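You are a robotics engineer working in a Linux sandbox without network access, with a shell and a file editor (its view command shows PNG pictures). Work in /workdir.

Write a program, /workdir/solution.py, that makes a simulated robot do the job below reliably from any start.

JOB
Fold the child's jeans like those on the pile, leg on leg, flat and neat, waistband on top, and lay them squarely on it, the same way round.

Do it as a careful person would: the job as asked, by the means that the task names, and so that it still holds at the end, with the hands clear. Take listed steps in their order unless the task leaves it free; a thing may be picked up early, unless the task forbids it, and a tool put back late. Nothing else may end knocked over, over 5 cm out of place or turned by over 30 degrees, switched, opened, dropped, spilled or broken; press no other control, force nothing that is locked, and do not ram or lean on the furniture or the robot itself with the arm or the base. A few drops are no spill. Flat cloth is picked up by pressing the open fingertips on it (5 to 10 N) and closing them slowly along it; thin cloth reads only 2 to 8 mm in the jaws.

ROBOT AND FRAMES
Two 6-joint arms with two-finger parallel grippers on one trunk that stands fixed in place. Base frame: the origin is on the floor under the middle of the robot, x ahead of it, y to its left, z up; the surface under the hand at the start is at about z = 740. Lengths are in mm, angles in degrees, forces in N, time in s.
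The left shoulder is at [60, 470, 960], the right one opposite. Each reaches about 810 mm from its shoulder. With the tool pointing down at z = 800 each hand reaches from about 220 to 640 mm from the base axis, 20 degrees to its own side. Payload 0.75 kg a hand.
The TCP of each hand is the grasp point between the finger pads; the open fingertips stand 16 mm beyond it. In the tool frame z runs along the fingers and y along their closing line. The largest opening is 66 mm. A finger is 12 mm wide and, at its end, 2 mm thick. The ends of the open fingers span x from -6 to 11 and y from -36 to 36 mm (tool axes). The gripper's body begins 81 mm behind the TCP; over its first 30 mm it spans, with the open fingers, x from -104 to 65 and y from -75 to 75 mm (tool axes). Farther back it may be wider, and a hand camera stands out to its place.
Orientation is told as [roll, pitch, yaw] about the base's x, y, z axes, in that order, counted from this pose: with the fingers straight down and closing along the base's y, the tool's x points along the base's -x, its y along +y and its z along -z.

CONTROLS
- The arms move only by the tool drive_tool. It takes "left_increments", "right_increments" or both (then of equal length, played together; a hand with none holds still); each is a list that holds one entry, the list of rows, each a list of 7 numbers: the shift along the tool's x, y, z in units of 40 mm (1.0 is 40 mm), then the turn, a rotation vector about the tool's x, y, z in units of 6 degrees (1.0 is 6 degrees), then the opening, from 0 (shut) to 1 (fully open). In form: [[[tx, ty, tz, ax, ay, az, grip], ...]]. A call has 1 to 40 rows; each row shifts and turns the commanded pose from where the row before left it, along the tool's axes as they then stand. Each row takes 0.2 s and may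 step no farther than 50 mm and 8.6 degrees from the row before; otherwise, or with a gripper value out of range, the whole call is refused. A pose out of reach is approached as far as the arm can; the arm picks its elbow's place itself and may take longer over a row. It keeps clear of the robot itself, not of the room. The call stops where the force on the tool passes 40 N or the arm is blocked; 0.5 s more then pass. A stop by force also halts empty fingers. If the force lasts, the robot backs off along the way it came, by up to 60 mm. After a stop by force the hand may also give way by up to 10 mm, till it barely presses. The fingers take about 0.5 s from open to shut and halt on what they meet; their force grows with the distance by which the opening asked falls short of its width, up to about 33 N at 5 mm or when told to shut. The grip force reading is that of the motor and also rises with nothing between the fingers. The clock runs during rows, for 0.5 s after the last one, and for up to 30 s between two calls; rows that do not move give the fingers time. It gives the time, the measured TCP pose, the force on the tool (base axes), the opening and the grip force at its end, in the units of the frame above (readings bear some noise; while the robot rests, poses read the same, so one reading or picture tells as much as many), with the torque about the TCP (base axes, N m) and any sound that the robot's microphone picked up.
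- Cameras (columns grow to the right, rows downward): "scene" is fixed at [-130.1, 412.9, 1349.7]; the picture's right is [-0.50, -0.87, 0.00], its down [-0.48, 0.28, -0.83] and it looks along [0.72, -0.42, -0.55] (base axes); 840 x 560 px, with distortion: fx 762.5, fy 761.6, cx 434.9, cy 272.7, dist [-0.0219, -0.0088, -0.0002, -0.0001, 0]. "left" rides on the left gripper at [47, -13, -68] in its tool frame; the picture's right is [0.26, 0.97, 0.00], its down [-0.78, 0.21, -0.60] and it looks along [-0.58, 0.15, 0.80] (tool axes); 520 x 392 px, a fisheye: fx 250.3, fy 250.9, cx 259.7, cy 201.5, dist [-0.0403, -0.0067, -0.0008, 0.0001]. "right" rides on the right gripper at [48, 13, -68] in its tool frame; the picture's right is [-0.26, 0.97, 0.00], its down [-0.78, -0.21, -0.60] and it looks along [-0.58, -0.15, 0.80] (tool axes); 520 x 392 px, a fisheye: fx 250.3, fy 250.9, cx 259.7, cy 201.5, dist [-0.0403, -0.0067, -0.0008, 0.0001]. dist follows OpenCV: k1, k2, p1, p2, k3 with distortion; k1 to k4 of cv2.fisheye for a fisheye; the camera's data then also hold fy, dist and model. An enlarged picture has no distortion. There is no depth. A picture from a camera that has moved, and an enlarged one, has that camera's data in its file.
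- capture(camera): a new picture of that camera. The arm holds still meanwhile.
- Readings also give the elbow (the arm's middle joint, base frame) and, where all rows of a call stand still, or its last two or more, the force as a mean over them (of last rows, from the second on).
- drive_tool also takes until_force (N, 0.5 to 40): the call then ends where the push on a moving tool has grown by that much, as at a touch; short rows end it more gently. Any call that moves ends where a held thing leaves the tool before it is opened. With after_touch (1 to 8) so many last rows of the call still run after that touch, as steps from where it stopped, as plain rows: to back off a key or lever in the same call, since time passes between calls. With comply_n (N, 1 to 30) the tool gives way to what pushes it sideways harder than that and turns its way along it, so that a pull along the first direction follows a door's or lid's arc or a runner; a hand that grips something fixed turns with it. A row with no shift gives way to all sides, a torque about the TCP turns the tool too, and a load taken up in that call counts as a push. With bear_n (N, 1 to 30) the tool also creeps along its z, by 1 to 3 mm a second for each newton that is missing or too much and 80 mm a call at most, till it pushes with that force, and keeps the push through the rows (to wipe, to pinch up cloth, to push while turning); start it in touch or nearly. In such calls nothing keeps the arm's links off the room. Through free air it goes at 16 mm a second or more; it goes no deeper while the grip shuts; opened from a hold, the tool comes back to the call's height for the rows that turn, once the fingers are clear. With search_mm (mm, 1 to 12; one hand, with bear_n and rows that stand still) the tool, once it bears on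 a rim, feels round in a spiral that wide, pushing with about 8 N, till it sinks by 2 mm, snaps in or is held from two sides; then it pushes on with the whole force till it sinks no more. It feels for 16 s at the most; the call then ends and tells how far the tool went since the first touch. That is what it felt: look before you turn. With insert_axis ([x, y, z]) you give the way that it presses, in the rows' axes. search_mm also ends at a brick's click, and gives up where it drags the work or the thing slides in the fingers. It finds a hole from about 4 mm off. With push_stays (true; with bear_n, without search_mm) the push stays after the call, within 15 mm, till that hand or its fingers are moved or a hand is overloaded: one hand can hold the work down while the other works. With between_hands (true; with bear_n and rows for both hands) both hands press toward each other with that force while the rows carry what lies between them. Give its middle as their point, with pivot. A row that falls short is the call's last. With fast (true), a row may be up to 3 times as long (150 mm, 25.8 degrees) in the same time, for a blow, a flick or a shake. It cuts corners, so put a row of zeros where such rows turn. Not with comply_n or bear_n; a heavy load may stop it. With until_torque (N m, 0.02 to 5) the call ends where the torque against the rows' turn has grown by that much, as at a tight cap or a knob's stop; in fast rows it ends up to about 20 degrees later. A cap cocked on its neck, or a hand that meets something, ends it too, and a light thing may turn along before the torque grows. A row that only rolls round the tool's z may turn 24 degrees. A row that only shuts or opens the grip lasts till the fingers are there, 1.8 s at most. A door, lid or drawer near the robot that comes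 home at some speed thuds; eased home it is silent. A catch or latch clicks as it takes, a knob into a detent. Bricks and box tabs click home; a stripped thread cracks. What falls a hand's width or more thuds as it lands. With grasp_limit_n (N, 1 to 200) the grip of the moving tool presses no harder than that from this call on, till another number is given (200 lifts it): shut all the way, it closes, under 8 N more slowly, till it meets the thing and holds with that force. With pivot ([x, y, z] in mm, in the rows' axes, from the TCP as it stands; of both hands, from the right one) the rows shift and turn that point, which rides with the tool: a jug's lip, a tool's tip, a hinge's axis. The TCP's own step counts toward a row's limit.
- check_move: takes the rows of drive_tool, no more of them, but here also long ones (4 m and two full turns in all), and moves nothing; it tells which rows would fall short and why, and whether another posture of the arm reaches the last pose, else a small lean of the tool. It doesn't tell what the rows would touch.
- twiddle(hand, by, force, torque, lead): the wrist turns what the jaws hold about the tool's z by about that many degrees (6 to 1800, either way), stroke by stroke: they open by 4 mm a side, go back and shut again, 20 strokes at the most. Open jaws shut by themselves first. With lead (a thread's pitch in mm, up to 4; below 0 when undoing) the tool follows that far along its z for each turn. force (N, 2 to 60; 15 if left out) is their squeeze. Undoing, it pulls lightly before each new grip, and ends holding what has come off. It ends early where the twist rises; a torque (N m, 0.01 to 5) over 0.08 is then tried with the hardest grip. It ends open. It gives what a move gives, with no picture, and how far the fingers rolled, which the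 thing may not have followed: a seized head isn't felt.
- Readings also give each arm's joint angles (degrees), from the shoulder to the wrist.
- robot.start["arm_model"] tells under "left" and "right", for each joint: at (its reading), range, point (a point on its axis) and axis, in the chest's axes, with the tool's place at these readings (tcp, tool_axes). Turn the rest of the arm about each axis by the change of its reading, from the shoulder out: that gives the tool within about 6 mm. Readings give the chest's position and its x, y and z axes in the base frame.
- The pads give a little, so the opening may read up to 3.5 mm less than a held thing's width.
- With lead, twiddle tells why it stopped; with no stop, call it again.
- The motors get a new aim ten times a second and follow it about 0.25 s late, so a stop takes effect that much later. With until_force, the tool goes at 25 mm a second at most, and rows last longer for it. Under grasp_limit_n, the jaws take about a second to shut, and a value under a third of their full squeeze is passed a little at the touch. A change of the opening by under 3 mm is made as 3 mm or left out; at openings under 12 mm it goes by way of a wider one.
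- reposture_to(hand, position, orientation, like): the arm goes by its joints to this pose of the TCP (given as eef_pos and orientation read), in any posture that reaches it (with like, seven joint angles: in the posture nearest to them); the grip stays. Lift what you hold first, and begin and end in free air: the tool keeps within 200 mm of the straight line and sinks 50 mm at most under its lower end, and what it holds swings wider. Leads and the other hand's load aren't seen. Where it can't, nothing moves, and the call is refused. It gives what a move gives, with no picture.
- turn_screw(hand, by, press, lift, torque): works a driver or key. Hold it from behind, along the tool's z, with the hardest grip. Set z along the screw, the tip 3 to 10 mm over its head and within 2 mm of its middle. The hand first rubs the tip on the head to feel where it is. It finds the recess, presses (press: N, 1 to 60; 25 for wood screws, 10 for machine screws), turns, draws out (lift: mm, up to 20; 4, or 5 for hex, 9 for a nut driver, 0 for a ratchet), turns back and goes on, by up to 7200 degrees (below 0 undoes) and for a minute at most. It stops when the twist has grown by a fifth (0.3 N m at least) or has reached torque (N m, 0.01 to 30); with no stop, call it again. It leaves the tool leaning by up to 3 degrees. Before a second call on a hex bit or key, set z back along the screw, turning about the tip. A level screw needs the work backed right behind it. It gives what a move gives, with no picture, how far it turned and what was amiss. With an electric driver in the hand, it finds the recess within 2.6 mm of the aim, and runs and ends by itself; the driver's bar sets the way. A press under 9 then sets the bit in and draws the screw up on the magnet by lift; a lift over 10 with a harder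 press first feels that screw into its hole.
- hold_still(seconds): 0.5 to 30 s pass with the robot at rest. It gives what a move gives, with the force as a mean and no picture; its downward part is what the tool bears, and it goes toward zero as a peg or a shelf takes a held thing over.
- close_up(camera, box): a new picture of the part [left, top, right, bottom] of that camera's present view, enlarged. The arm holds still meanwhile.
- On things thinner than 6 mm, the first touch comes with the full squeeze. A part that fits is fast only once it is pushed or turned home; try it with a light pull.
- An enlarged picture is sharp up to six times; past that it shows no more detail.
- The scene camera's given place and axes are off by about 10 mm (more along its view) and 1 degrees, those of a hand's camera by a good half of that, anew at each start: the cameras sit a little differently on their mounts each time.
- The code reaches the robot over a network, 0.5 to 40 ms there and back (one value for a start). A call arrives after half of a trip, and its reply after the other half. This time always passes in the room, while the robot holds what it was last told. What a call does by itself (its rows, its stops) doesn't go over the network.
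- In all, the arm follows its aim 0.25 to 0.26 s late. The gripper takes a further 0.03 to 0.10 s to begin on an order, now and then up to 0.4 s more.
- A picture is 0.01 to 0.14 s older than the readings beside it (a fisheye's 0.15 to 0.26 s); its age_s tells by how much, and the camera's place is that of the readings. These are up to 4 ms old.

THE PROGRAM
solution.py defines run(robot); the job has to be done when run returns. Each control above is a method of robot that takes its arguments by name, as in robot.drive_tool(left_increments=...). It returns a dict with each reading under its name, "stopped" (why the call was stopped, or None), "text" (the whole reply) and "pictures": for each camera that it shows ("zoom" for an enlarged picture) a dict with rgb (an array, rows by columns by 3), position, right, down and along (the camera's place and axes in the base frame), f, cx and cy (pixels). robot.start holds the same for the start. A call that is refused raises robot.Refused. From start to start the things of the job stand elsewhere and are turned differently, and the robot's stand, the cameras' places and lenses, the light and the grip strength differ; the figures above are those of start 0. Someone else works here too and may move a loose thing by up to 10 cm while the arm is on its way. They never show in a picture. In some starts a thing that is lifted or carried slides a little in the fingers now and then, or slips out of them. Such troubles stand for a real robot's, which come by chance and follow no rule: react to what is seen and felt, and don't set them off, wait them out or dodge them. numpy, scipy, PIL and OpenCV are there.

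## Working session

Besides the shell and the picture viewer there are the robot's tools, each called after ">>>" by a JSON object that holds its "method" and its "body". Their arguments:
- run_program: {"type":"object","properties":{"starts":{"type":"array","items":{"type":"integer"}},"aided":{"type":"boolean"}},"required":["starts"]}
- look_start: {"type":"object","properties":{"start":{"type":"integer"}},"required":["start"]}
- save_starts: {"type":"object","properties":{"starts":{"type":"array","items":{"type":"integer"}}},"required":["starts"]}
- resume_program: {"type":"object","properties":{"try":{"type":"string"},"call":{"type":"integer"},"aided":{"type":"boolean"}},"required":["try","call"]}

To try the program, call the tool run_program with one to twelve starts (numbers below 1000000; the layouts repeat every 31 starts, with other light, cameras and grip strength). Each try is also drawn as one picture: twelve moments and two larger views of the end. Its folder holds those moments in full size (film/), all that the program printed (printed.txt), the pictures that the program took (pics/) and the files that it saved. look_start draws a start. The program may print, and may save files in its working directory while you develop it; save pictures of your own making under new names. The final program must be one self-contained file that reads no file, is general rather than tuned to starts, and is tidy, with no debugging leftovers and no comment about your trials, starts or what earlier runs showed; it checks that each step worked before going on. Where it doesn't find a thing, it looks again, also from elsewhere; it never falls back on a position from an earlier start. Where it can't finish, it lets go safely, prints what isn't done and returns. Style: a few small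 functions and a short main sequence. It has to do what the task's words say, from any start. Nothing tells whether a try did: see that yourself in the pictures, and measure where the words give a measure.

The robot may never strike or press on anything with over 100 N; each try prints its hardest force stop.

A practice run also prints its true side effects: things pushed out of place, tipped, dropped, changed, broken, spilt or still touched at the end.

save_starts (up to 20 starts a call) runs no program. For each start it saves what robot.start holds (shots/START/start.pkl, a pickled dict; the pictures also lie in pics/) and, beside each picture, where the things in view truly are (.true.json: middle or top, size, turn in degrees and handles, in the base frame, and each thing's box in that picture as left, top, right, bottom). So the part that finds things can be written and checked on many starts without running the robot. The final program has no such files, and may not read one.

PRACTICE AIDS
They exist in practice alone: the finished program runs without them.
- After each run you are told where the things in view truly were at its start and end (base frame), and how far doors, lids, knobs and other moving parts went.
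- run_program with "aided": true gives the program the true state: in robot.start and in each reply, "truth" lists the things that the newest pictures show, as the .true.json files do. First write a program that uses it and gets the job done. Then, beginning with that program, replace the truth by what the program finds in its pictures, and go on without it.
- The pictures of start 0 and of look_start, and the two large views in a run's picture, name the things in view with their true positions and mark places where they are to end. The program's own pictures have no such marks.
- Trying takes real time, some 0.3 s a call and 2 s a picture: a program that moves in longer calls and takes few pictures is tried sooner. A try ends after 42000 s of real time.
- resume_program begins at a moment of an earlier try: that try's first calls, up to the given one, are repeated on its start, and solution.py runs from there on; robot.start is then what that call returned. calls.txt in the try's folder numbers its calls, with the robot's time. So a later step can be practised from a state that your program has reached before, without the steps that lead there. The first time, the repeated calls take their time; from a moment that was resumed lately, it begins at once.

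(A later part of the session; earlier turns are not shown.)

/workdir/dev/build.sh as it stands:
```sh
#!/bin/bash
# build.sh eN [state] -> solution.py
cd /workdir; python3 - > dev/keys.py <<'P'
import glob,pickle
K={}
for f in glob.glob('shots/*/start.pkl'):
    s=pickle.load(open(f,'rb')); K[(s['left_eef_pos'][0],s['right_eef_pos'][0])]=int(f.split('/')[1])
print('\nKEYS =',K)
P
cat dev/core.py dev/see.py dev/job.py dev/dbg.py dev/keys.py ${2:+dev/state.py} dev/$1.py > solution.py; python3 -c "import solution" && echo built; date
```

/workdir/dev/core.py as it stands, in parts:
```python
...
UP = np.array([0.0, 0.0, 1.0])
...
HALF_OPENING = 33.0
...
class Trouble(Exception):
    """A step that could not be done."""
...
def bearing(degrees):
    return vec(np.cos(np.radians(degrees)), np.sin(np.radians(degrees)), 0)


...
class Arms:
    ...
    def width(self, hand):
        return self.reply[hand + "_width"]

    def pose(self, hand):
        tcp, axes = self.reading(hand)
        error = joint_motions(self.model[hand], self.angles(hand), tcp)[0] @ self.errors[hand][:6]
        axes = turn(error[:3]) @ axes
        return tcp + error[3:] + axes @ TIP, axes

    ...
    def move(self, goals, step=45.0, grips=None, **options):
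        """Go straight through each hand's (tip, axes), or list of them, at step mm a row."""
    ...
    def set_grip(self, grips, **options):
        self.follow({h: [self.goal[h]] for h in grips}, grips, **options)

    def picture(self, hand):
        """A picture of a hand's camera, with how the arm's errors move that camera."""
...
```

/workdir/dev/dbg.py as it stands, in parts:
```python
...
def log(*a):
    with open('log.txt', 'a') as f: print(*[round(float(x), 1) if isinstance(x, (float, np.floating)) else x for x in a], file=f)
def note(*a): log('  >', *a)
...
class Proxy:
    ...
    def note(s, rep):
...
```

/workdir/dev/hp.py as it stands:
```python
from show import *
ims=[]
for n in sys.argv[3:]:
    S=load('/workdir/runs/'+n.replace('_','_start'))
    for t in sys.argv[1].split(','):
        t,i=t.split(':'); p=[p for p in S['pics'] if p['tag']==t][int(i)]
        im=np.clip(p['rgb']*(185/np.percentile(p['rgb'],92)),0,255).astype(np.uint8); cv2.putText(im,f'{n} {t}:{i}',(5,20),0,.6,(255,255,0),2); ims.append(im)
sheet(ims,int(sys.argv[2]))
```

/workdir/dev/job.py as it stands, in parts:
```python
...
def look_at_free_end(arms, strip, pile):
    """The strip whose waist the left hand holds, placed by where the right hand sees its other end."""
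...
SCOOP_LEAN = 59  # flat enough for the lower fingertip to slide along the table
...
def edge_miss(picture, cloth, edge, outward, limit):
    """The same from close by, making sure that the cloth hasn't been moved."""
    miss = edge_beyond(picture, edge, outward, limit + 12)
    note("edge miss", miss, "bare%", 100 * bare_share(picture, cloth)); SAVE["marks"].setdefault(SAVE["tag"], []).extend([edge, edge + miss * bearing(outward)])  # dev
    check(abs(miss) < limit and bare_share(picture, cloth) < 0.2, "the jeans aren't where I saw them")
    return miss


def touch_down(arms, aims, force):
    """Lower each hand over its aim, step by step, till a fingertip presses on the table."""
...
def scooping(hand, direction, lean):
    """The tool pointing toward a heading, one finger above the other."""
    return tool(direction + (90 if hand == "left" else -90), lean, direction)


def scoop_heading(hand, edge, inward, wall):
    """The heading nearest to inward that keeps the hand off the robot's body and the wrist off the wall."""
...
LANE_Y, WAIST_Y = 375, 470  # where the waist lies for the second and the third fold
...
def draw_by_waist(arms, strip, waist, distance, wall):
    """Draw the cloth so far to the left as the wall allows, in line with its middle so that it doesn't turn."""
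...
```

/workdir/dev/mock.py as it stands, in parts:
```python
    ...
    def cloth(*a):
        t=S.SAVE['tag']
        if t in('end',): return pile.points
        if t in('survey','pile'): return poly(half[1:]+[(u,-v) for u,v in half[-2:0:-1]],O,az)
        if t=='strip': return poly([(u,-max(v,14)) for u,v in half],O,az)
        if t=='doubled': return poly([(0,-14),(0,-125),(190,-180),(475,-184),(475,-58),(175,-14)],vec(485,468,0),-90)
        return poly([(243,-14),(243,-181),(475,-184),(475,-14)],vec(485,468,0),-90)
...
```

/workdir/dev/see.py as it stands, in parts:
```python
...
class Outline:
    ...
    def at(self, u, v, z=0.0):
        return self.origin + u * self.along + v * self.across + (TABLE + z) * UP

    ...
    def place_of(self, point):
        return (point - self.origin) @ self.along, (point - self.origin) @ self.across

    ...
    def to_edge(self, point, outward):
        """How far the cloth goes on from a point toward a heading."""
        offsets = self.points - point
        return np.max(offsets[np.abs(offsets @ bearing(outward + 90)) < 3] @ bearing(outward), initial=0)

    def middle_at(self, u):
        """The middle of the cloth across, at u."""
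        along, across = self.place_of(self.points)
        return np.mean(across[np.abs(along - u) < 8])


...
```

```bash
cd /workdir; cat > dev/jam.py <<'P'
import glob,re,sys
import numpy as np
rows=[]
for run in sys.argv[1].split(','):
  for d in sorted(glob.glob(f'/workdir/runs/{run}_*')):
    try: L=open(d+'/log.txt').read().split('\n')
    except Exception: continue
    tag=''
    R=[]
    for l in L:
        if l.startswith('=='): tag=l[3:]
        m=re.match(r'#(\d+) t=(\S+) (\w) goal=\[(.*?)\] off=\[(.*?)\] ang=(\S+) F=\[(.*?)\] w=(\S+)',l)
        if m: R.append((tag,m[3],*[np.array(eval(m[i])) for i in (4,5,7)],float(m[8]),float(m[2])))
    for i in range(2,len(R)):
        t,h,g,o,F,w,_=R[i]; t0,h0,g0,o0,F0,w0,_=R[i-1]
        if t in('waist','hem','scoop','room') and h==h0 and t==t0 and w0>60 and w>60 and g0[2]<785 and 22<np.linalg.norm((g-g0)[:2])<90 and abs(g[2]-g0[2])<12:
            a=(g-g0)[:2]/np.linalg.norm((g-g0)[:2])
            rows.append((t,h,int(run),int(d.split('start')[-1]),g0,F0[2],R[i-2][4][2],w0,g0[2]+o0[2],g[2]-g0[2],o[:2]@a,g[2]+o[2],F[2],F[:2]@a,w))
for t in sys.argv[2].split(','):
    print(t,'run start goal Fz prevFz w0 z0 rise lag z Fz Fa w')
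    for r in sorted([r for r in rows if r[0]==t],key=lambda r:(r[5],-r[7])): print(r[2],r[3],r[4].tolist(),*[round(float(x),1) for x in r[5:]])
P
python3 dev/jam.py 027,028,030,033,036,038 waist
```

```text
waist run start goal Fz prevFz w0 z0 rise lag z Fz Fa w
38 229 [400, 462, 769] 6.0 2.0 65.8 772.0 4.0 -5.6 773.0 2.0 -9.5 65.8
27 2001 [394, 434, 765] 6.0 2.0 65.6 772.0 3.0 -7.1 771.0 3.0 -8.6 65.6
36 179 [445, 447, 765] 6.0 4.0 65.6 772.0 3.0 -10.4 772.0 8.0 -15.4 65.4
38 241 [443, 449, 765] 6.0 2.0 65.6 773.0 3.0 -12.7 772.0 9.0 -14.7 65.3
36 189 [327, 461, 763] 6.0 3.0 65.5 769.0 4.0 -3.4 769.0 2.0 -3.9 65.8
28 2020 [363, 432, 764] 6.0 0.0 65.4 772.0 3.0 -9.1 771.0 6.0 -11.0 65.8
27 2006 [334, 419, 764] 6.0 3.0 65.3 771.0 4.0 -1.6 771.0 1.0 -5.9 65.3
38 2042 [386, 470, 764] 6.0 4.0 65.1 771.0 3.0 -9.6 770.0 10.0 -15.6 65.1
30 2991 [531, 455, 769] 6.0 1.0 65.0 772.0 3.0 -13.5 772.0 9.0 -18.1 65.3
28 2022 [301, 400, 764] 7.0 3.0 65.9 769.0 4.0 -0.2 769.0 -1.0 -2.7 65.9
27 2005 [358, 497, 764] 7.0 2.0 65.7 769.0 4.0 -7.3 769.0 4.0 -11.8 65.7
28 2015 [385, 431, 766] 7.0 3.0 65.5 771.0 4.0 -5.2 771.0 5.0 -9.1 65.8
38 224 [305, 405, 769] 7.0 4.0 65.5 769.0 4.0 -1.9 770.0 -2.0 -2.6 66.0
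30 2977 [424, 430, 766] 7.0 2.0 65.4 771.0 4.0 -6.4 771.0 -1.0 -5.4 65.5
36 199 [433, 427, 765] 7.0 2.0 65.4 772.0 4.0 -14.5 772.0 9.0 -12.7 65.4
30 3031 [464, 491, 771] 7.0 2.0 65.3 772.0 3.0 -5.8 771.0 7.0 -15.9 64.9
36 170 [535, 420, 765] 7.0 5.0 65.1 772.0 4.0 -13.8 772.0 10.0 -15.4 65.1
27 2008 [451, 483, 763] 7.0 1.0 65.0 771.0 4.0 -11.3 771.0 6.0 -16.3 64.8
30 3022 [534, 454, 770] 7.0 2.0 65.0 772.0 4.0 -13.9 773.0 4.0 -13.9 65.5
36 232 [536, 424, 767] 7.0 6.0 65.0 771.0 4.0 -13.6 772.0 4.0 -8.9 65.4
38 238 [353, 504, 761] 7.0 2.0 65.0 770.0 3.0 -12.9 768.0 10.0 -16.3 65.2
38 244 [379, 471, 763] 7.0 5.0 65.0 770.0 4.0 -10.3 770.0 9.0 -13.4 65.1
27 2011 [394, 473, 765] 7.0 5.0 64.8 770.0 4.0 -6.8 770.0 2.0 -10.4 65.3
30 3053 [534, 455, 766] 7.0 4.0 64.8 771.0 4.0 -13.0 771.0 6.0 -15.7 65.4
38 233 [289, 407, 765] 8.0 5.0 65.7 770.0 5.0 2.1 771.0 -2.0 -2.7 66.0
36 201 [533, 414, 780] 8.0 3.0 65.6 774.0 4.0 -18.7 774.0 5.0 -10.9 65.6
30 2996 [393, 461, 764] 8.0 4.0 65.5 771.0 4.0 -4.8 771.0 3.0 -8.9 65.7
28 2016 [427, 430, 764] 8.0 3.0 65.4 771.0 4.0 -5.3 771.0 5.0 -8.2 65.8
30 3000 [454, 487, 771] 8.0 4.0 65.4 773.0 4.0 -3.9 773.0 8.0 -16.5 65.1
36 210 [441, 450, 767] 8.0 1.0 65.4 774.0 4.0 -11.1 774.0 10.0 -14.7 65.4
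27 2002 [396, 417, 763] 8.0 4.0 65.3 771.0 5.0 -8.1 772.0 9.0 -14.5 65.3
30 3084 [534, 455, 769] 8.0 3.0 65.2 773.0 4.0 -13.0 773.0 4.0 -14.0 65.5
27 2004 [396, 451, 765] 8.0 3.0 65.1 772.0 4.0 -9.5 772.0 6.0 -11.9 65.5
28 2018 [328, 463, 763] 8.0 4.0 65.1 769.0 5.0 0.6 770.0 -1.0 -1.9 65.5
36 219 [364, 508, 763] 8.0 4.0 65.1 771.0 4.0 -8.6 770.0 8.0 -14.8 65.5
30 2989 [437, 428, 767] 8.0 5.0 65.0 772.0 5.0 -7.0 773.0 4.0 -9.0 65.5
38 235 [398, 425, 763] 8.0 3.0 65.0 771.0 4.0 -8.1 771.0 6.0 -9.9 65.1
38 275 [393, 471, 766] 8.0 3.0 65.0 771.0 5.0 -6.2 772.0 3.0 -11.2 65.3
30 2988 [403, 465, 763] 8.0 5.0 64.8 771.0 5.0 -9.0 771.0 6.0 -12.6 65.3
28 2013 [370, 409, 763] 9.0 6.0 65.4 770.0 5.0 -5.5 771.0 4.0 -8.9 65.7
28 2023 [324, 484, 764] 9.0 3.0 65.3 769.0 4.0 -6.4 769.0 4.0 -9.0 65.8
36 200 [423, 440, 762] 9.0 5.0 65.2 771.0 5.0 -10.1 771.0 8.0 -14.2 65.6
27 2003 [388, 394, 767] 9.0 6.0 65.0 772.0 4.0 -7.6 772.0 4.0 -8.3 65.5
28 2017 [379, 514, 763] 9.0 5.0 64.8 769.0 4.0 -7.7 769.0 8.0 -14.4 65.4
30 2030 [533, 455, 770] 9.0 0.0 64.8 773.0 4.0 -13.6 773.0 7.0 -17.4 65.2
30 2978 [375, 512, 762] 9.0 6.0 64.8 769.0 5.0 -9.6 770.0 6.0 -11.9 65.1
27 2010 [313, 381, 770] 10.0 4.0 65.5 771.0 5.0 -1.1 772.0 -2.0 -0.9 65.9
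36 197 [483, 392, 768] 10.0 3.0 65.3 774.0 5.0 -9.5 775.0 6.0 -12.4 65.8
27 2009 [294, 383, 766] 10.0 3.0 65.2 772.0 5.0 1.2 773.0 -2.0 -1.9 66.1
36 188 [364, 463, 764] 10.0 3.0 65.1 769.0 5.0 -3.3 770.0 7.0 -13.1 65.9
28 2014 [372, 395, 763] 10.0 5.0 65.0 769.0 5.0 -8.6 770.0 3.0 -8.3 65.7
38 224 [300, 409, 762] 10.0 6.0 65.0 769.0 5.0 -18.0 769.0 1.0 2.0 65.8
38 231 [424, 442, 762] 10.0 5.0 65.0 772.0 5.0 -11.4 772.0 10.0 -14.6 65.3
28 2019 [431, 487, 767] 10.0 5.0 64.8 773.0 4.0 -6.0 772.0 4.0 -8.9 65.5
30 3053 [542, 454, 769] 10.0 2.0 64.6 770.0 5.0 -27.1 770.0 10.0 -11.3 64.6
38 250 [374, 509, 762] 10.0 5.0 64.6 769.0 5.0 -10.9 770.0 9.0 -15.3 65.3
28 2012 [303, 405, 767] 11.0 3.0 65.1 772.0 5.0 -2.0 772.0 2.0 -6.0 65.9
27 2000 [289, 405, 764] 12.0 5.0 65.2 771.0 6.0 3.0 772.0 -1.0 -2.5 65.9
28 2021 [312, 432, 762] 12.0 2.0 64.7 768.0 5.0 -5.2 768.0 6.0 -10.1 65.5
27 2007 [296, 424, 765] 12.0 6.0 64.5 771.0 5.0 1.4 772.0 0.0 -1.2 65.7
38 242 [286, 381, 766] 13.0 1.0 64.5 773.0 6.0 2.4 774.0 0.0 -0.8 65.9
36 206 [389, 459, 763] 14.0 4.0 65.0 771.0 6.0 -5.5 771.0 1.0 -5.8 65.7
```

```bash
cd /workdir; cat > dev/jam2.py <<'P'
import glob,re,sys
import numpy as np
rows=[]
for run in sys.argv[1].split(','):
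  for d in sorted(glob.glob(f'/workdir/runs/{run}_*')):
    try: L=open(d+'/log.txt').read().split('\n')
    except Exception: continue
    tag='';R=[]
    for l in L:
        if l.startswith('=='): tag=l[3:]
        m=re.match(r'#(\d+) t=(\S+) (\w) goal=\[(.*?)\] off=\[(.*?)\] ang=(\S+) F=\[(.*?)\] w=(\S+)',l)
        if m: R.append((tag,m[3],*[np.array(eval(m[i])) for i in (4,5,7)],float(m[8]),float(m[2])))
    for i in range(2,len(R)-1):
        t,h,g,o,F,w,_=R[i]; t0,h0,g0,o0,F0,w0,_=R[i-1]
        if t=='hem' and h==h0 and t==t0 and w0>60 and w>60 and g0[2]<785 and 22<np.linalg.norm((g-g0)[:2])<90 and abs(g[2]-g0[2])<12:
            a=(g-g0)[:2]/np.linalg.norm((g-g0)[:2])
            rows.append((int(run),int(d.split('start')[-1]),g0,np.degrees(np.arctan2(a[1],a[0])),F0[2],w0,g0[2]+o0[2],g[2]-g0[2],o[:2]@a,g[2]+o[2],F[2],F[:2]@a,w,R[i+1][5]))
print('run start goal head Fz w0 z0 rise lag z Fz Fa w HELD')
for r in sorted(rows,key=lambda r:r[-1]): print(r[0],r[1],'L%d'%(r[1]%31),r[2].tolist(),*[round(float(x),1) for x in r[3:]])
P
python3 dev/jam2.py 021,022,023,027,028,030,033,036,038 | awk 'NR==1 || NR%3==0 || $NF>3.7'
```

```text
run start goal head Fz w0 z0 rise lag z Fz Fa w HELD
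22 16 L16 [330, -61, 772] 97.1 12.0 65.3 771.0 5.0 -5.6 772.0 4.0 -3.3 65.9 3.1
28 2012 L28 [260, -109, 763] 90.0 9.0 65.5 770.0 5.0 2.0 774.0 3.0 -4.0 65.9 3.1
30 2977 L1 [332, -193, 764] 86.6 9.0 65.5 772.0 4.0 0.9 773.0 2.0 -3.2 66.0 3.1
22 10 L10 [351, -74, 766] 91.7 6.0 65.9 774.0 4.0 0.0 776.0 3.0 -2.9 65.9 3.2
23 28 L28 [261, -112, 762] 90.0 10.0 65.1 770.0 5.0 1.0 774.0 3.0 -3.0 65.5 3.2
28 2014 L30 [290, -151, 762] 86.5 7.0 65.5 770.0 4.0 0.9 770.0 2.0 -2.1 65.9 3.2
30 2030 L15 [418, -82, 764] 83.1 8.0 65.6 774.0 5.0 2.1 776.0 3.0 -4.5 66.0 3.2
30 3084 L15 [420, -81, 764] 85.0 8.0 65.7 772.0 5.0 3.0 776.0 3.0 -4.3 66.1 3.2
21 1 L1 [324, -196, 762] 87.2 12.0 65.1 771.0 3.0 1.0 773.0 3.0 -2.1 65.7 3.3
22 13 L13 [375, -136, 763] 90.0 7.0 65.9 772.0 4.0 2.0 775.0 3.0 -3.0 65.9 3.3
23 18 L18 [268, -174, 764] 84.8 9.0 65.1 771.0 5.0 0.0 772.0 2.0 -2.2 65.5 3.3
27 2002 L18 [250, -194, 764] 102.3 11.0 65.0 771.0 4.0 0.4 771.0 2.0 -4.7 65.7 3.3
36 210 L24 [275, -161, 764] 84.8 10.0 65.7 771.0 5.0 0.8 772.0 2.0 -3.2 66.0 3.3
38 231 L14 [398, -129, 765] 91.6 6.0 65.3 772.0 4.0 1.0 776.0 3.0 -2.9 65.7 3.3
21 21 L21 [272, -107, 762] 90.0 10.0 65.5 769.0 3.0 2.0 773.0 3.0 -2.0 66.1 3.4
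22 4 L4 [305, -48, 764] 83.1 7.0 65.8 772.0 4.0 0.1 775.0 3.0 -4.2 66.0 3.4
23 22 L22 [321, -123, 762] 93.5 9.0 65.3 770.0 5.0 2.9 774.0 2.0 -3.8 65.9 3.4
27 2000 L16 [331, -70, 763] 100.3 7.0 65.7 771.0 4.0 0.0 773.0 3.0 -3.4 65.9 3.4
27 2006 L22 [321, -125, 763] 94.9 8.0 65.6 770.0 5.0 2.1 774.0 2.0 -2.7 66.0 3.4
28 2020 L5 [285, -118, 760] 86.6 8.0 65.1 768.0 4.0 2.0 771.0 3.0 -4.1 65.4 3.4
30 2978 L2 [314, -48, 760] 90.0 7.0 65.4 770.0 4.0 1.0 772.0 3.0 -4.0 65.7 3.4
30 3000 L24 [291, -115, 774] 81.6 8.0 65.7 771.0 4.0 -5.4 775.0 4.0 -5.2 66.0 3.4
30 3053 L15 [407, -73, 775] 81.4 9.0 65.7 772.0 5.0 -3.6 774.0 2.0 -4.6 66.0 3.4
36 199 L13 [380, -143, 763] 90.0 9.0 65.0 770.0 4.0 2.0 774.0 3.0 -2.0 65.5 3.4
38 238 L21 [280, -103, 762] 90.0 7.0 65.2 770.0 4.0 2.0 773.0 3.0 -3.0 65.8 3.4
21 11 L11 [358, -129, 764] 84.1 10.0 65.6 773.0 3.0 2.9 774.0 5.0 -4.4 65.9 3.5
27 2003 L19 [316, -126, 759] 86.6 10.0 65.0 768.0 5.0 3.0 773.0 3.0 -4.2 65.8 3.5
27 2010 L26 [271, -74, 774] 90.0 7.0 65.5 770.0 4.0 -5.0 773.0 3.0 -4.0 65.5 3.5
38 242 L25 [271, -151, 765] 91.7 7.0 65.6 771.0 3.0 0.0 772.0 4.0 -2.9 65.9 3.5
38 224 L7 [338, -113, 771] 98.4 9.0 65.5 769.0 4.0 -4.5 771.0 4.0 -2.5 66.0 3.6
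38 235 L18 [255, -191, 765] 98.9 9.0 65.2 771.0 4.0 1.1 771.0 0.0 -1.7 66.0 4.6
22 2 L2 [306, -38, 771] 86.5 9.0 65.5 770.0 4.0 -5.1 770.0 3.0 -4.2 65.9 4.8
30 3031 L24 [297, -115, 771] 81.4 10.0 65.6 771.0 5.0 -24.0 771.0 -1.0 2.3 66.0 66.0
```

```bash
cd /workdir/dev; python3 hemfold.py 022,023,026,027,028,030,033,036,038 2>&1 | awk 'NR==1 || $2+0>=8 || $1 ~ /\[\[?[0-9]/' | tail -30; sed -n '/== hem/,/== fold3/p' ../runs/038_start229/log.txt | cut -c1-220
```

```text
swerve dir heldv | hem0 before(u,v) after(u,v) tipv | yaw0 yaw1 | hem0-tip | drelease | Edir EW hem0(u,v) hem1(u,v) | run start L
 [  16  -98  -33  683  -86  677  -68  -33    8  -15  -42   14    4   96  -90  174  353  -81  347  -89   26   18   18]
 [  16  -97  -32  664  -84  660  -80  -31    9  -14  -49   26    8   70  -91  175  362  -85  353  -83   38 2042   27]
 [  18  -99  -27  627  -82  621  -65  -27    9  -16  -46   25    2   92  -87  185  334  -90  330  -85   38  235   18]
 [  18  -98  -36  653  -85  647  -82  -35   10  -16  -49   22    8   72  -91  180  345 -101  345  -94   27 2011   27]
 [  18  -96  -44  667  -92  663  -89  -40   12  -16  -47   21   11   72  -92  185  361  -97  357  -89   38  275   27]
 [  18  -96  -35  660  -85  654  -83  -32   12  -16  -46   24    7   72  -92  176  351  -81  344  -86   38  244   27]
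 [  22 -100  -28  670  -78  664  -76  -29   12  -20  -49   22   10   78  -90  173  372  -85  362  -85   27 2002   18]
 [  22  -99  -21  641  -73  638  -71  -18   12  -20  -51   12    6   79  -91  172  357  -85  355  -88   30 2988   12]
 [  24  -99  -26  669  -75  668  -76  -23   16  -22  -55   15    9   81  -92  174  324  -90  317  -89   26   12   12]
 [  24  -99  -30  658  -84  655  -83  -28   15  -22   10  -30   17  107  -92  175  365  -10  344  -87   38  229   12]]
== hem
#56 t=63.5 r goal=[262, -79, 1010] off=[-1, 0, 5] ang=1 F=[-3, -5, -2] w=65.8
#58 t=65.4 r goal=[275, -87, 1010] off=[0, 0, 4] ang=0 F=[2, 4, 2] w=65.8
  > SEEN end of strip origin [358.8 484.2] dir -98.5 L 652.4 W 173.6
  > moved by 3.0 -1.2 turn 0.0
#60 t=69.5 r goal=[248, -155, 790] off=[-2, 6, 8] ang=1 F=[-2, -1, 4] w=65.8
  > edge miss 2.5 bare% 0.2
#62 t=70.5 r goal=[249, -158, 776] off=[-2, 5, 7] ang=1 F=[-4, -2, 4] w=65.8
#63 t=71.2 r goal=[249, -157, 766] off=[0, 5, 7] ang=1 F=[-2, -3, 4] w=65.8
#64 t=72.0 r goal=[249, -157, 764] off=[0, 5, 8] ang=1 F=[-2, -2, 3] w=65.8
#65 t=72.7 r goal=[249, -157, 761] off=[-1, 5, 8] ang=1 F=[-3, -3, 6] w=65.6
      truth own [[180, -152, 745], [174, -133, 759], [318, 466, 773], [334, 472, 759]] box [[424, 442], [318, 466], [169, -140], [269, -161]] top 805.0 neck [424.0, 442.0, 796.0]
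#66 t=74.4 r goal=[240, -124, 765] off=[0, 4, 7] ang=1 F=[-2, -3, 2] w=65.8
      truth own [[180, -151, 752], [175, -132, 761], [318, 466, 773], [334, 472, 759]] box [[421, 446], [318, 466], [171, -140], [268, -155]] top 806.0 neck [424.0, 442.0, 796.0]
#67 t=75.5 r goal=[240, -124, 765] off=[0, 4, 8] ang=1 F=[-2, -2, 2] w=3.3
  > right scooped 603.7 -30.3 swerve 24.0 w 3.3
== fold2
      truth own [[302, -253, 805], [283, -239, 805], [332, 365, 774], [349, 373, 762]] box [[445, 339], [332, 365], [279, -244], [332, -253]] top 869.0 neck [434.0, 351.0, 799.0]
#69 t=78.6 l goal=[395, 337, 770] off=[0, 0, 3] ang=1 F=[-5, 3, 1] w=5.3
#69 t=78.6 r goal=[335, -209, 835] off=[-1, 3, 3] ang=1 F=[-5, -3, 0] w=3.3
      truth own [[348, -6, 811], [275, 48, 766], [333, 365, 774], [350, 373, 762]] box [[445, 338], [333, 365], [273, -92], [407, -96]] top 811.0 neck [434.0, 350.0, 799.0]
#70 t=81.1 r goal=[334, 22, 766] off=[2, 1, 7] ang=0 F=[-4, -9, 1] w=3.3
      truth own [[347, -5, 808], [275, 49, 764], [333, 365, 774], [350, 373, 762]] box [[446, 338], [333, 365], [273, -91], [407, -95]] top 808.0 neck [435.0, 350.0, 799.0]
#71 t=81.8 r goal=[332, 21, 759] off=[5, 4, 11] ang=1 F=[1, 2, 2] w=3.3
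      truth own [[334, -33, 807], [275, 46, 764], [333, 365, 774], [350, 372, 762]] box [[446, 338], [333, 365], [272, -93], [407, -97]] top 808.0 neck [435.0, 350.0, 799.0]
#73 t=83.0 r goal=[332, 21, 759] off=[4, 5, 10] ang=1 F=[1, 3, 2] w=65.6
      truth own [[348, 24, 800], [274, 46, 763], [333, 365, 774], [350, 372, 762]] box [[446, 338], [333, 365], [272, -93], [407, -97]] top 807.0 neck [435.0, 350.0, 799.0]
#74 t=84.3 r goal=[332, 21, 849] off=[-3, -6, -19] ang=2 F=[0, 0, -2] w=65.6
== doubled
      truth own [[363, 101, 795], [288, 124, 763], [346, 449, 771], [361, 455, 755]] box [[455, 438], [346, 449], [284, -15], [419, -21]] top 802.0 neck [455.0, 438.0, 793.0]
#75 t=86.3 l goal=[413, 432, 773] off=[0, -4, -4] ang=1 F=[-1, -1, -2] w=5.3
#76 t=88.8 r goal=[288, 11, 1010] off=[1, -1, -16] ang=2 F=[1, 2, -1] w=65.6
#78 t=90.8 r goal=[358, -29, 1010] off=[-2, 1, 1] ang=0 F=[-4, -5, -4] w=65.6
  > SEEN end of strip origin [387.5 466. ] dir -92.1 L 491.4 W 174.6
  > moved by 17.2 10.3 turn -2.1
#80 t=93.0 r goal=[400, -230, 1000] off=[2, 6, -7] ang=1 F=[6, 5, 0] w=65.6
== fold3
```

```bash
cd /workdir/dev; python3 hp.py hem:1,hem:2,hem:3,fold2:0,doubled:0,doubled:1 3 038_229
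```

```text
(no output)
```

View /workdir/view/a.png

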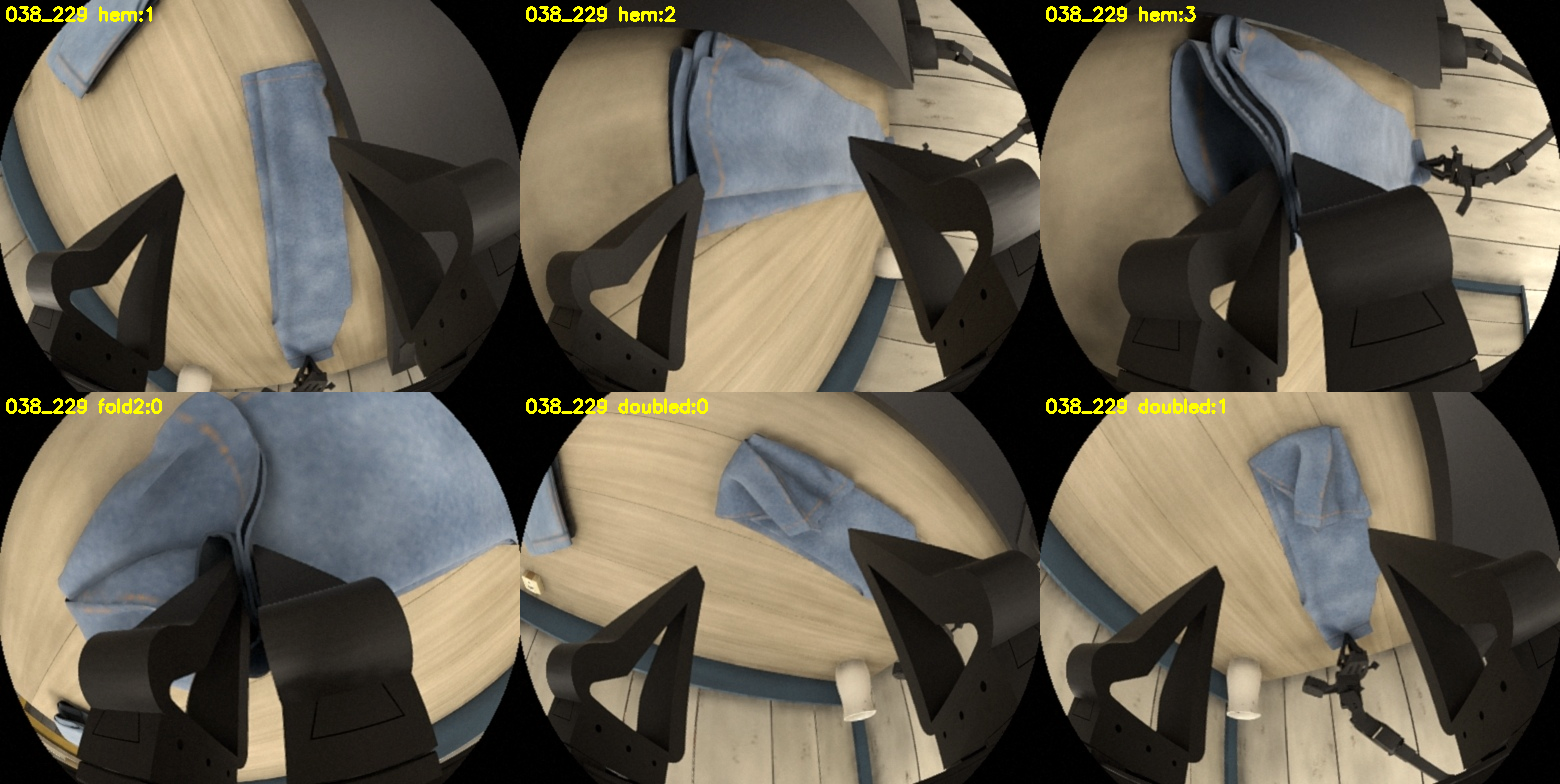

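```bash
cd /workdir; ls shots | sort -n | tr '\n' ' '; cat dev/e5.py
```

```text
0 1 2 3 4 5 6 7 8 9 10 11 12 13 14 15 16 17 18 19 20 21 22 23 24 25 26 27 28 29 30 31 33 46 51 55 62 77 93 108 124 155 186 217 248 279 310 341 372 INJECT = "stop after legs"
VAR = {}
def once(name):
    return INJECT == name
```

>>> {"method": "save_starts", "body": {"starts": [322,353,384,415,337,368,328,359,325,334,317,311]}}

```text
shots/322: start.pkl, pics/000_scene.true.json, pics/000_right.true.json, pics/000_left.true.json
shots/353: start.pkl, pics/000_scene.true.json, pics/000_right.true.json, pics/000_left.true.json
shots/384: start.pkl, pics/000_scene.true.json, pics/000_right.true.json, pics/000_left.true.json
shots/415: start.pkl, pics/000_scene.true.json, pics/000_right.true.json, pics/000_left.true.json
shots/337: start.pkl, pics/000_scene.true.json, pics/000_right.true.json, pics/000_left.true.json
shots/368: start.pkl, pics/000_scene.true.json, pics/000_right.true.json, pics/000_left.true.json
shots/328: start.pkl, pics/000_scene.true.json, pics/000_right.true.json, pics/000_left.true.json
shots/359: start.pkl, pics/000_scene.true.json, pics/000_right.true.json, pics/000_left.true.json
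shots/325: start.pkl, pics/000_scene.true.json, pics/000_right.true.json, pics/000_left.true.json
shots/334: start.pkl, pics/000_scene.true.json, pics/000_right.true.json, pics/000_left.true.json
shots/317: start.pkl, pics/000_scene.true.json, pics/000_right.true.json, pics/000_left.true.json
shots/311: start.pkl, pics/000_scene.true.json, pics/000_right.true.json, pics/000_left.true.json
```

```bash
cd /workdir/dev; cat > e14.py <<'P'
SINK = None
VAR = {322: dict(SINK=1), 353: dict(SINK=1), 384: dict(SINK=3), 415: dict(SINK=3), 337: dict(SINK=1), 368: dict(SINK=3),
       328: dict(SINK=1), 359: dict(SINK=3), 325: dict(SINK=3), 334: dict(SINK=1), 317: dict(SINK=1), 311: dict(SINK=3)}
def once(name): return False
class Finished(Exception): pass
def scoop(arms, hand, cloth, wall, depth, thickness):
    u, outward = (25, cloth.direction + 180) if hand == "left" else (cloth.length - 25, cloth.direction)
    inside = cloth.at(u, cloth.middle_at(u)) - 35 * bearing(outward)
    edge = inside + cloth.to_edge(inside, outward) * bearing(outward)
    direction = scoop_heading(hand, edge, outward + 180, wall)
    axes, ahead = scooping(hand, direction, SCOOP_LEAN), bearing(direction)
    sideways = (ahead @ cloth.across) * cloth.across
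    edge -= (depth + 25) * sideways
    above = HALF_OPENING * axes[:, 1] * np.sign(axes[2, 1])
    ready = edge - 14 * ahead + above + 22 * UP
    approach = [(ready + 90 * UP, scooping(hand, direction, 35)), (ready + 40 * UP, axes), (ready, axes), (ready, axes)]
    arms.move({hand: approach})
    miss = edge_miss(arms.picture(hand), cloth, edge - 22 * cloth.across + 2 * UP, direction + 180, 32)
    touch_down(arms, {hand: edge - (miss + 8) * ahead + above}, 6)
    tip = arms.goal[hand][0] + 0.3 * (arms.reply[hand + "_wrist_force"][2] - 4) * UP
    gap = (edge + above - arms.pose(hand)[0]) @ ahead - miss + 8
    if hand == "right":
        tip = tip - (SINK + 1) * UP
        arms.picture(hand)
        arms.move({hand: (tip + gap * ahead, axes)}, step=7)
        arms.picture(hand)
        arms.move({hand: (tip + (gap + depth) * ahead + 3 * UP, axes)}, step=7)
        arms.picture(hand)
    else:
        arms.move({hand: [(tip + gap * ahead, axes), (tip + (gap + depth) * ahead + 3 * UP, axes)]}, step=7)
    arms.set_grip({hand: 0.0}, grasp_limit_n=33)
    arms.picture(hand); note(hand, "scooped", *cloth.place_of(arms.pose(hand)[0] + miss * ahead), "swerve", direction - outward - 180, "w", arms.width(hand))  # dev
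    if arms.width(hand) < thickness:
        arms.set_grip({hand: 1.0})
        arms.move({hand: approach[::-1]}, step=15)
        raise Trouble("the fingers didn't get round all the layers")
    return cloth.place_of(arms.pose(hand)[0] + miss * ahead - 14 * sideways)
def fold_waist(arms, strip, waist, pile, wall):
    tag("doubled")
    u, v = waist
    strip = draw_by_waist(arms, strip, waist, WAIST_Y - u - arms.goal["left"][0][1], wall)
    strip = look_at_free_end(arms, strip, pile)
    tag("fold3")
    raise Finished()
P
./build.sh e14
```

```text
built
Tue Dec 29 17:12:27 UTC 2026
```

>>> {"method": "run_program", "body": {"starts": [322,353,384,415,337,368,328,359,325,334,317,311], "aided": true}}

```text
start 322: the program ran to its end; ended at 90 s after 84 calls; force stops 0; side effects: wash jeans is still touched; picture: runs/040_start322/film.png
truly, at the start (base frame, mm): small jeans middle [408.0, 134.0, 744.0], its own corners (two of the hem, then the upper outer ends) [[180.0, -158.0, 749.0], [553.0, -207.0, 749.0], [576.0, 440.0, 748.0], [326.0, 471.0, 751.0]], the middle of its top edge [449.0, 457.0, 742.0], 100% lying open; folded jeans middle [478.0, -403.0, 779.0], turned -68.0 degrees; pitcher middle [753.0, 510.0, 825.0], turned -99.0 degrees; folded jeans middle [473.0, -412.0, 753.0], turned -71.0 degrees
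truly, at the end (base frame, mm): small jeans middle [371.0, 178.0, 751.0], its own corners (two of the hem, then the upper outer ends) [[296.0, 125.0, 772.0], [285.0, 127.0, 759.0], [341.0, 450.0, 770.0], [361.0, 457.0, 757.0]], the middle of its top edge [447.0, 441.0, 796.0], 42% lying open; pitcher middle [753.0, 510.0, 825.0], turned -99.0 degrees

start 353: the program ran to its end; ended at 90 s after 84 calls; force stops 0; side effects: wash jeans is still touched; picture: runs/040_start353/film.png
truly, at the start (base frame, mm): small jeans middle [408.0, 134.0, 744.0], its own corners (two of the hem, then the upper outer ends) [[180.0, -159.0, 749.0], [553.0, -207.0, 749.0], [576.0, 439.0, 748.0], [327.0, 471.0, 751.0]], the middle of its top edge [449.0, 456.0, 742.0], 100% lying open
truly, at the end (base frame, mm): small jeans middle [375.0, 182.0, 751.0], its own corners (two of the hem, then the upper outer ends) [[305.0, 134.0, 776.0], [303.0, 149.0, 755.0], [344.0, 445.0, 773.0], [362.0, 460.0, 757.0]], the middle of its top edge [448.0, 440.0, 796.0], 40% lying open; pitcher middle [753.0, 510.0, 825.0], turned -99.0 degrees

start 384: the program ran to its end; ended at 91 s after 83 calls; force stops 0; side effects: wash jeans is still touched; picture: runs/040_start384/film.png
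truly, at the start (base frame, mm): small jeans middle [408.0, 134.0, 744.0], its own corners (two of the hem, then the upper outer ends) [[180.0, -158.0, 749.0], [553.0, -207.0, 749.0], [576.0, 440.0, 748.0], [326.0, 471.0, 751.0]], the middle of its top edge [449.0, 457.0, 742.0], 100% lying open
truly, at the end (base frame, mm): small jeans middle [371.0, 179.0, 751.0], its own corners (two of the hem, then the upper outer ends) [[302.0, 130.0, 780.0], [289.0, 144.0, 759.0], [340.0, 439.0, 778.0], [361.0, 456.0, 763.0]], the middle of its top edge [449.0, 437.0, 796.0], 41% lying open; pitcher middle [753.0, 510.0, 825.0], turned -99.0 degrees

start 415: the program ran to its end; ended at 91 s after 83 calls; force stops 0; side effects: wash jeans is still touched; picture: runs/040_start415/film.png
truly, at the start (base frame, mm): small jeans middle [408.0, 134.0, 744.0], its own corners (two of the hem, then the upper outer ends) [[180.0, -159.0, 749.0], [553.0, -207.0, 749.0], [576.0, 439.0, 748.0], [327.0, 471.0, 751.0]], the middle of its top edge [449.0, 456.0, 742.0], 100% lying open
truly, at the end (base frame, mm): small jeans middle [368.0, 178.0, 751.0], its own corners (two of the hem, then the upper outer ends) [[291.0, 117.0, 773.0], [285.0, 123.0, 758.0], [343.0, 449.0, 772.0], [361.0, 458.0, 759.0]], the middle of its top edge [448.0, 444.0, 795.0], 42% lying open; pitcher middle [753.0, 510.0, 825.0], turned -99.0 degrees

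start 337: the program ran to its end; ended at 93 s after 85 calls; force stops 0; side effects: wash jeans is still touched; picture: runs/040_start337/film.png
truly, at the start (base frame, mm): small jeans middle [404.0, 141.0, 744.0], its own corners (two of the hem, then the upper outer ends) [[184.0, -157.0, 749.0], [558.0, -196.0, 749.0], [564.0, 451.0, 748.0], [314.0, 476.0, 751.0]], the middle of its top edge [437.0, 464.0, 742.0], 100% lying open; folded jeans middle [372.0, -398.0, 779.0], turned -80.0 degrees; folded jeans middle [364.0, -405.0, 753.0], turned -83.0 degrees
truly, at the end (base frame, mm): small jeans middle [370.0, 176.0, 751.0], its own corners (two of the hem, then the upper outer ends) [[297.0, 126.0, 773.0], [293.0, 136.0, 754.0], [346.0, 448.0, 770.0], [361.0, 457.0, 757.0]], the middle of its top edge [450.0, 440.0, 793.0], 40% lying open; pitcher middle [753.0, 510.0, 825.0], turned -99.0 degrees; folded jeans middle [372.0, -398.0, 779.0], turned -80.0 degrees

start 368: the program ran to its end; ended at 94 s after 86 calls; force stops 0; side effects: wash jeans is still touched; picture: runs/040_start368/film.png
truly, at the start (base frame, mm): small jeans middle [404.0, 141.0, 744.0], its own corners (two of the hem, then the upper outer ends) [[184.0, -157.0, 749.0], [558.0, -196.0, 749.0], [564.0, 451.0, 748.0], [314.0, 476.0, 751.0]], the middle of its top edge [437.0, 464.0, 742.0], 100% lying open; pitcher middle [753.0, 510.0, 825.0], turned -99.0 degrees; folded jeans middle [372.0, -398.0, 779.0], turned -80.0 degrees; folded jeans middle [364.0, -405.0, 753.0], turned -83.0 degrees
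truly, at the end (base frame, mm): small jeans middle [373.0, 176.0, 751.0], its own corners (two of the hem, then the upper outer ends) [[302.0, 134.0, 775.0], [304.0, 139.0, 755.0], [353.0, 447.0, 772.0], [354.0, 454.0, 753.0]], the middle of its top edge [445.0, 439.0, 791.0], 39% lying open; pitcher middle [753.0, 510.0, 825.0], turned -99.0 degrees; folded jeans middle [372.0, -398.0, 779.0], turned -80.0 degrees

start 328: the program ran to its end; ended at 88 s after 85 calls; force stops 0; side effects: wash jeans is still touched; picture: runs/040_start328/film.png
truly, at the start (base frame, mm): small jeans middle [414.0, 101.0, 744.0], its own corners (two of the hem, then the upper outer ends) [[188.0, -193.0, 749.0], [560.0, -239.0, 749.0], [580.0, 407.0, 748.0], [331.0, 438.0, 751.0]], the middle of its top edge [454.0, 424.0, 742.0], 100% lying open; folded jeans middle [500.0, -401.0, 779.0], turned -61.0 degrees
truly, at the end (base frame, mm): small jeans middle [361.0, 177.0, 752.0], its own corners (two of the hem, then the upper outer ends) [[373.0, 68.0, 801.0], [279.0, 126.0, 754.0], [344.0, 419.0, 797.0], [344.0, 456.0, 770.0]], the middle of its top edge [446.0, 459.0, 771.0], 42% lying open; pitcher middle [753.0, 510.0, 825.0], turned -99.0 degrees

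start 359: the program ran to its end; ended at 88 s after 83 calls; force stops 0; side effects: wash jeans is still touched; picture: runs/040_start359/film.png
truly, at the start (base frame, mm): small jeans middle [414.0, 101.0, 744.0], its own corners (two of the hem, then the upper outer ends) [[188.0, -193.0, 749.0], [560.0, -239.0, 749.0], [580.0, 407.0, 748.0], [331.0, 438.0, 751.0]], the middle of its top edge [454.0, 424.0, 742.0], 100% lying open
truly, at the end (base frame, mm): small jeans middle [364.0, 182.0, 752.0], its own corners (two of the hem, then the upper outer ends) [[292.0, 120.0, 762.0], [309.0, 158.0, 757.0], [332.0, 425.0, 794.0], [340.0, 453.0, 768.0]], the middle of its top edge [440.0, 454.0, 776.0], 39% lying open; pitcher middle [753.0, 510.0, 825.0], turned -99.0 degrees

start 325: the program ran to its end; ended at 92 s after 85 calls; force stops 0; side effects: wash jeans is still touched; picture: runs/040_start325/film.png
truly, at the start (base frame, mm): small jeans middle [555.0, 94.0, 744.0], its own corners (two of the hem, then the upper outer ends) [[332.0, -202.0, 749.0], [705.0, -245.0, 749.0], [718.0, 402.0, 748.0], [468.0, 430.0, 751.0]], the middle of its top edge [591.0, 417.0, 742.0], 100% lying open
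truly, at the end (base frame, mm): small jeans middle [396.0, 175.0, 751.0], its own corners (two of the hem, then the upper outer ends) [[332.0, 126.0, 780.0], [329.0, 132.0, 753.0], [368.0, 414.0, 797.0], [383.0, 446.0, 774.0]], the middle of its top edge [478.0, 446.0, 781.0], 40% lying open; pitcher middle [853.0, 510.0, 825.0], turned -99.0 degrees; folded jeans middle [557.0, -367.0, 779.0], turned -100.0 degrees

start 334: the program ran to its end; ended at 87 s after 83 calls; force stops 0; side effects: wash jeans is still touched; picture: runs/040_start334/film.png
truly, at the start (base frame, mm): small jeans middle [449.0, 132.0, 744.0], its own corners (two of the hem, then the upper outer ends) [[218.0, -158.0, 749.0], [590.0, -210.0, 749.0], [620.0, 436.0, 748.0], [371.0, 470.0, 751.0]], the middle of its top edge [494.0, 454.0, 742.0], 100% lying open; folded jeans middle [513.0, -346.0, 779.0], turned -88.0 degrees; folded jeans middle [507.0, -348.0, 753.0], turned -91.0 degrees
truly, at the end (base frame, mm): small jeans middle [368.0, 180.0, 751.0], its own corners (two of the hem, then the upper outer ends) [[285.0, 118.0, 772.0], [291.0, 129.0, 746.0], [354.0, 432.0, 782.0], [354.0, 464.0, 753.0]], the middle of its top edge [440.0, 446.0, 784.0], 42% lying open; pitcher middle [803.0, 510.0, 825.0], turned -99.0 degrees; folded jeans middle [513.0, -346.0, 779.0], turned -88.0 degrees; folded jeans middle [507.0, -348.0, 753.0], turned -91.0 degrees

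start 317: the program ran to its end; ended at 132 s after 127 calls; force stops 1, the hardest at 40 N; side effects: wash jeans is still touched; picture: runs/040_start317/film.png
truly, at the start (base frame, mm): small jeans middle [413.0, 95.0, 744.0], its own corners (two of the hem, then the upper outer ends) [[283.0, -252.0, 749.0], [653.0, -188.0, 749.0], [484.0, 436.0, 748.0], [236.0, 393.0, 751.0]], the middle of its top edge [358.0, 415.0, 742.0], 100% lying open; folded jeans middle [403.0, -388.0, 779.0], turned -63.0 degrees; folded jeans middle [399.0, -397.0, 753.0], turned -65.0 degrees
truly, at the end (base frame, mm): small jeans middle [360.0, 179.0, 750.0], its own corners (two of the hem, then the upper outer ends) [[293.0, 127.0, 777.0], [290.0, 131.0, 760.0], [341.0, 428.0, 795.0], [338.0, 456.0, 764.0]], the middle of its top edge [442.0, 457.0, 767.0], 40% lying open; pitcher middle [753.0, 510.0, 825.0], turned -99.0 degrees; folded jeans middle [403.0, -388.0, 779.0], turned -63.0 degrees
Trouble: a move was stopped (stopped in row 6 (left hand): the force on the tool passed its limit at 40 N (the readings are from after the stop); the commanded pose is now the measured one)

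start 311: the program ran to its end; ended at 91 s after 85 calls; force stops 0; side effects: wash jeans is still touched; picture: runs/040_start311/film.png
truly, at the start (base frame, mm): small jeans middle [474.0, 106.0, 744.0], its own corners (two of the hem, then the upper outer ends) [[275.0, -206.0, 749.0], [650.0, -220.0, 749.0], [613.0, 426.0, 748.0], [362.0, 434.0, 751.0]], the middle of its top edge [486.0, 431.0, 742.0], 100% lying open
truly, at the end (base frame, mm): small jeans middle [392.0, 172.0, 751.0], its own corners (two of the hem, then the upper outer ends) [[323.0, 110.0, 780.0], [325.0, 114.0, 759.0], [381.0, 408.0, 795.0], [375.0, 451.0, 769.0]], the middle of its top edge [478.0, 452.0, 767.0], 43% lying open; pitcher middle [853.0, 510.0, 825.0], turned -99.0 degrees
```

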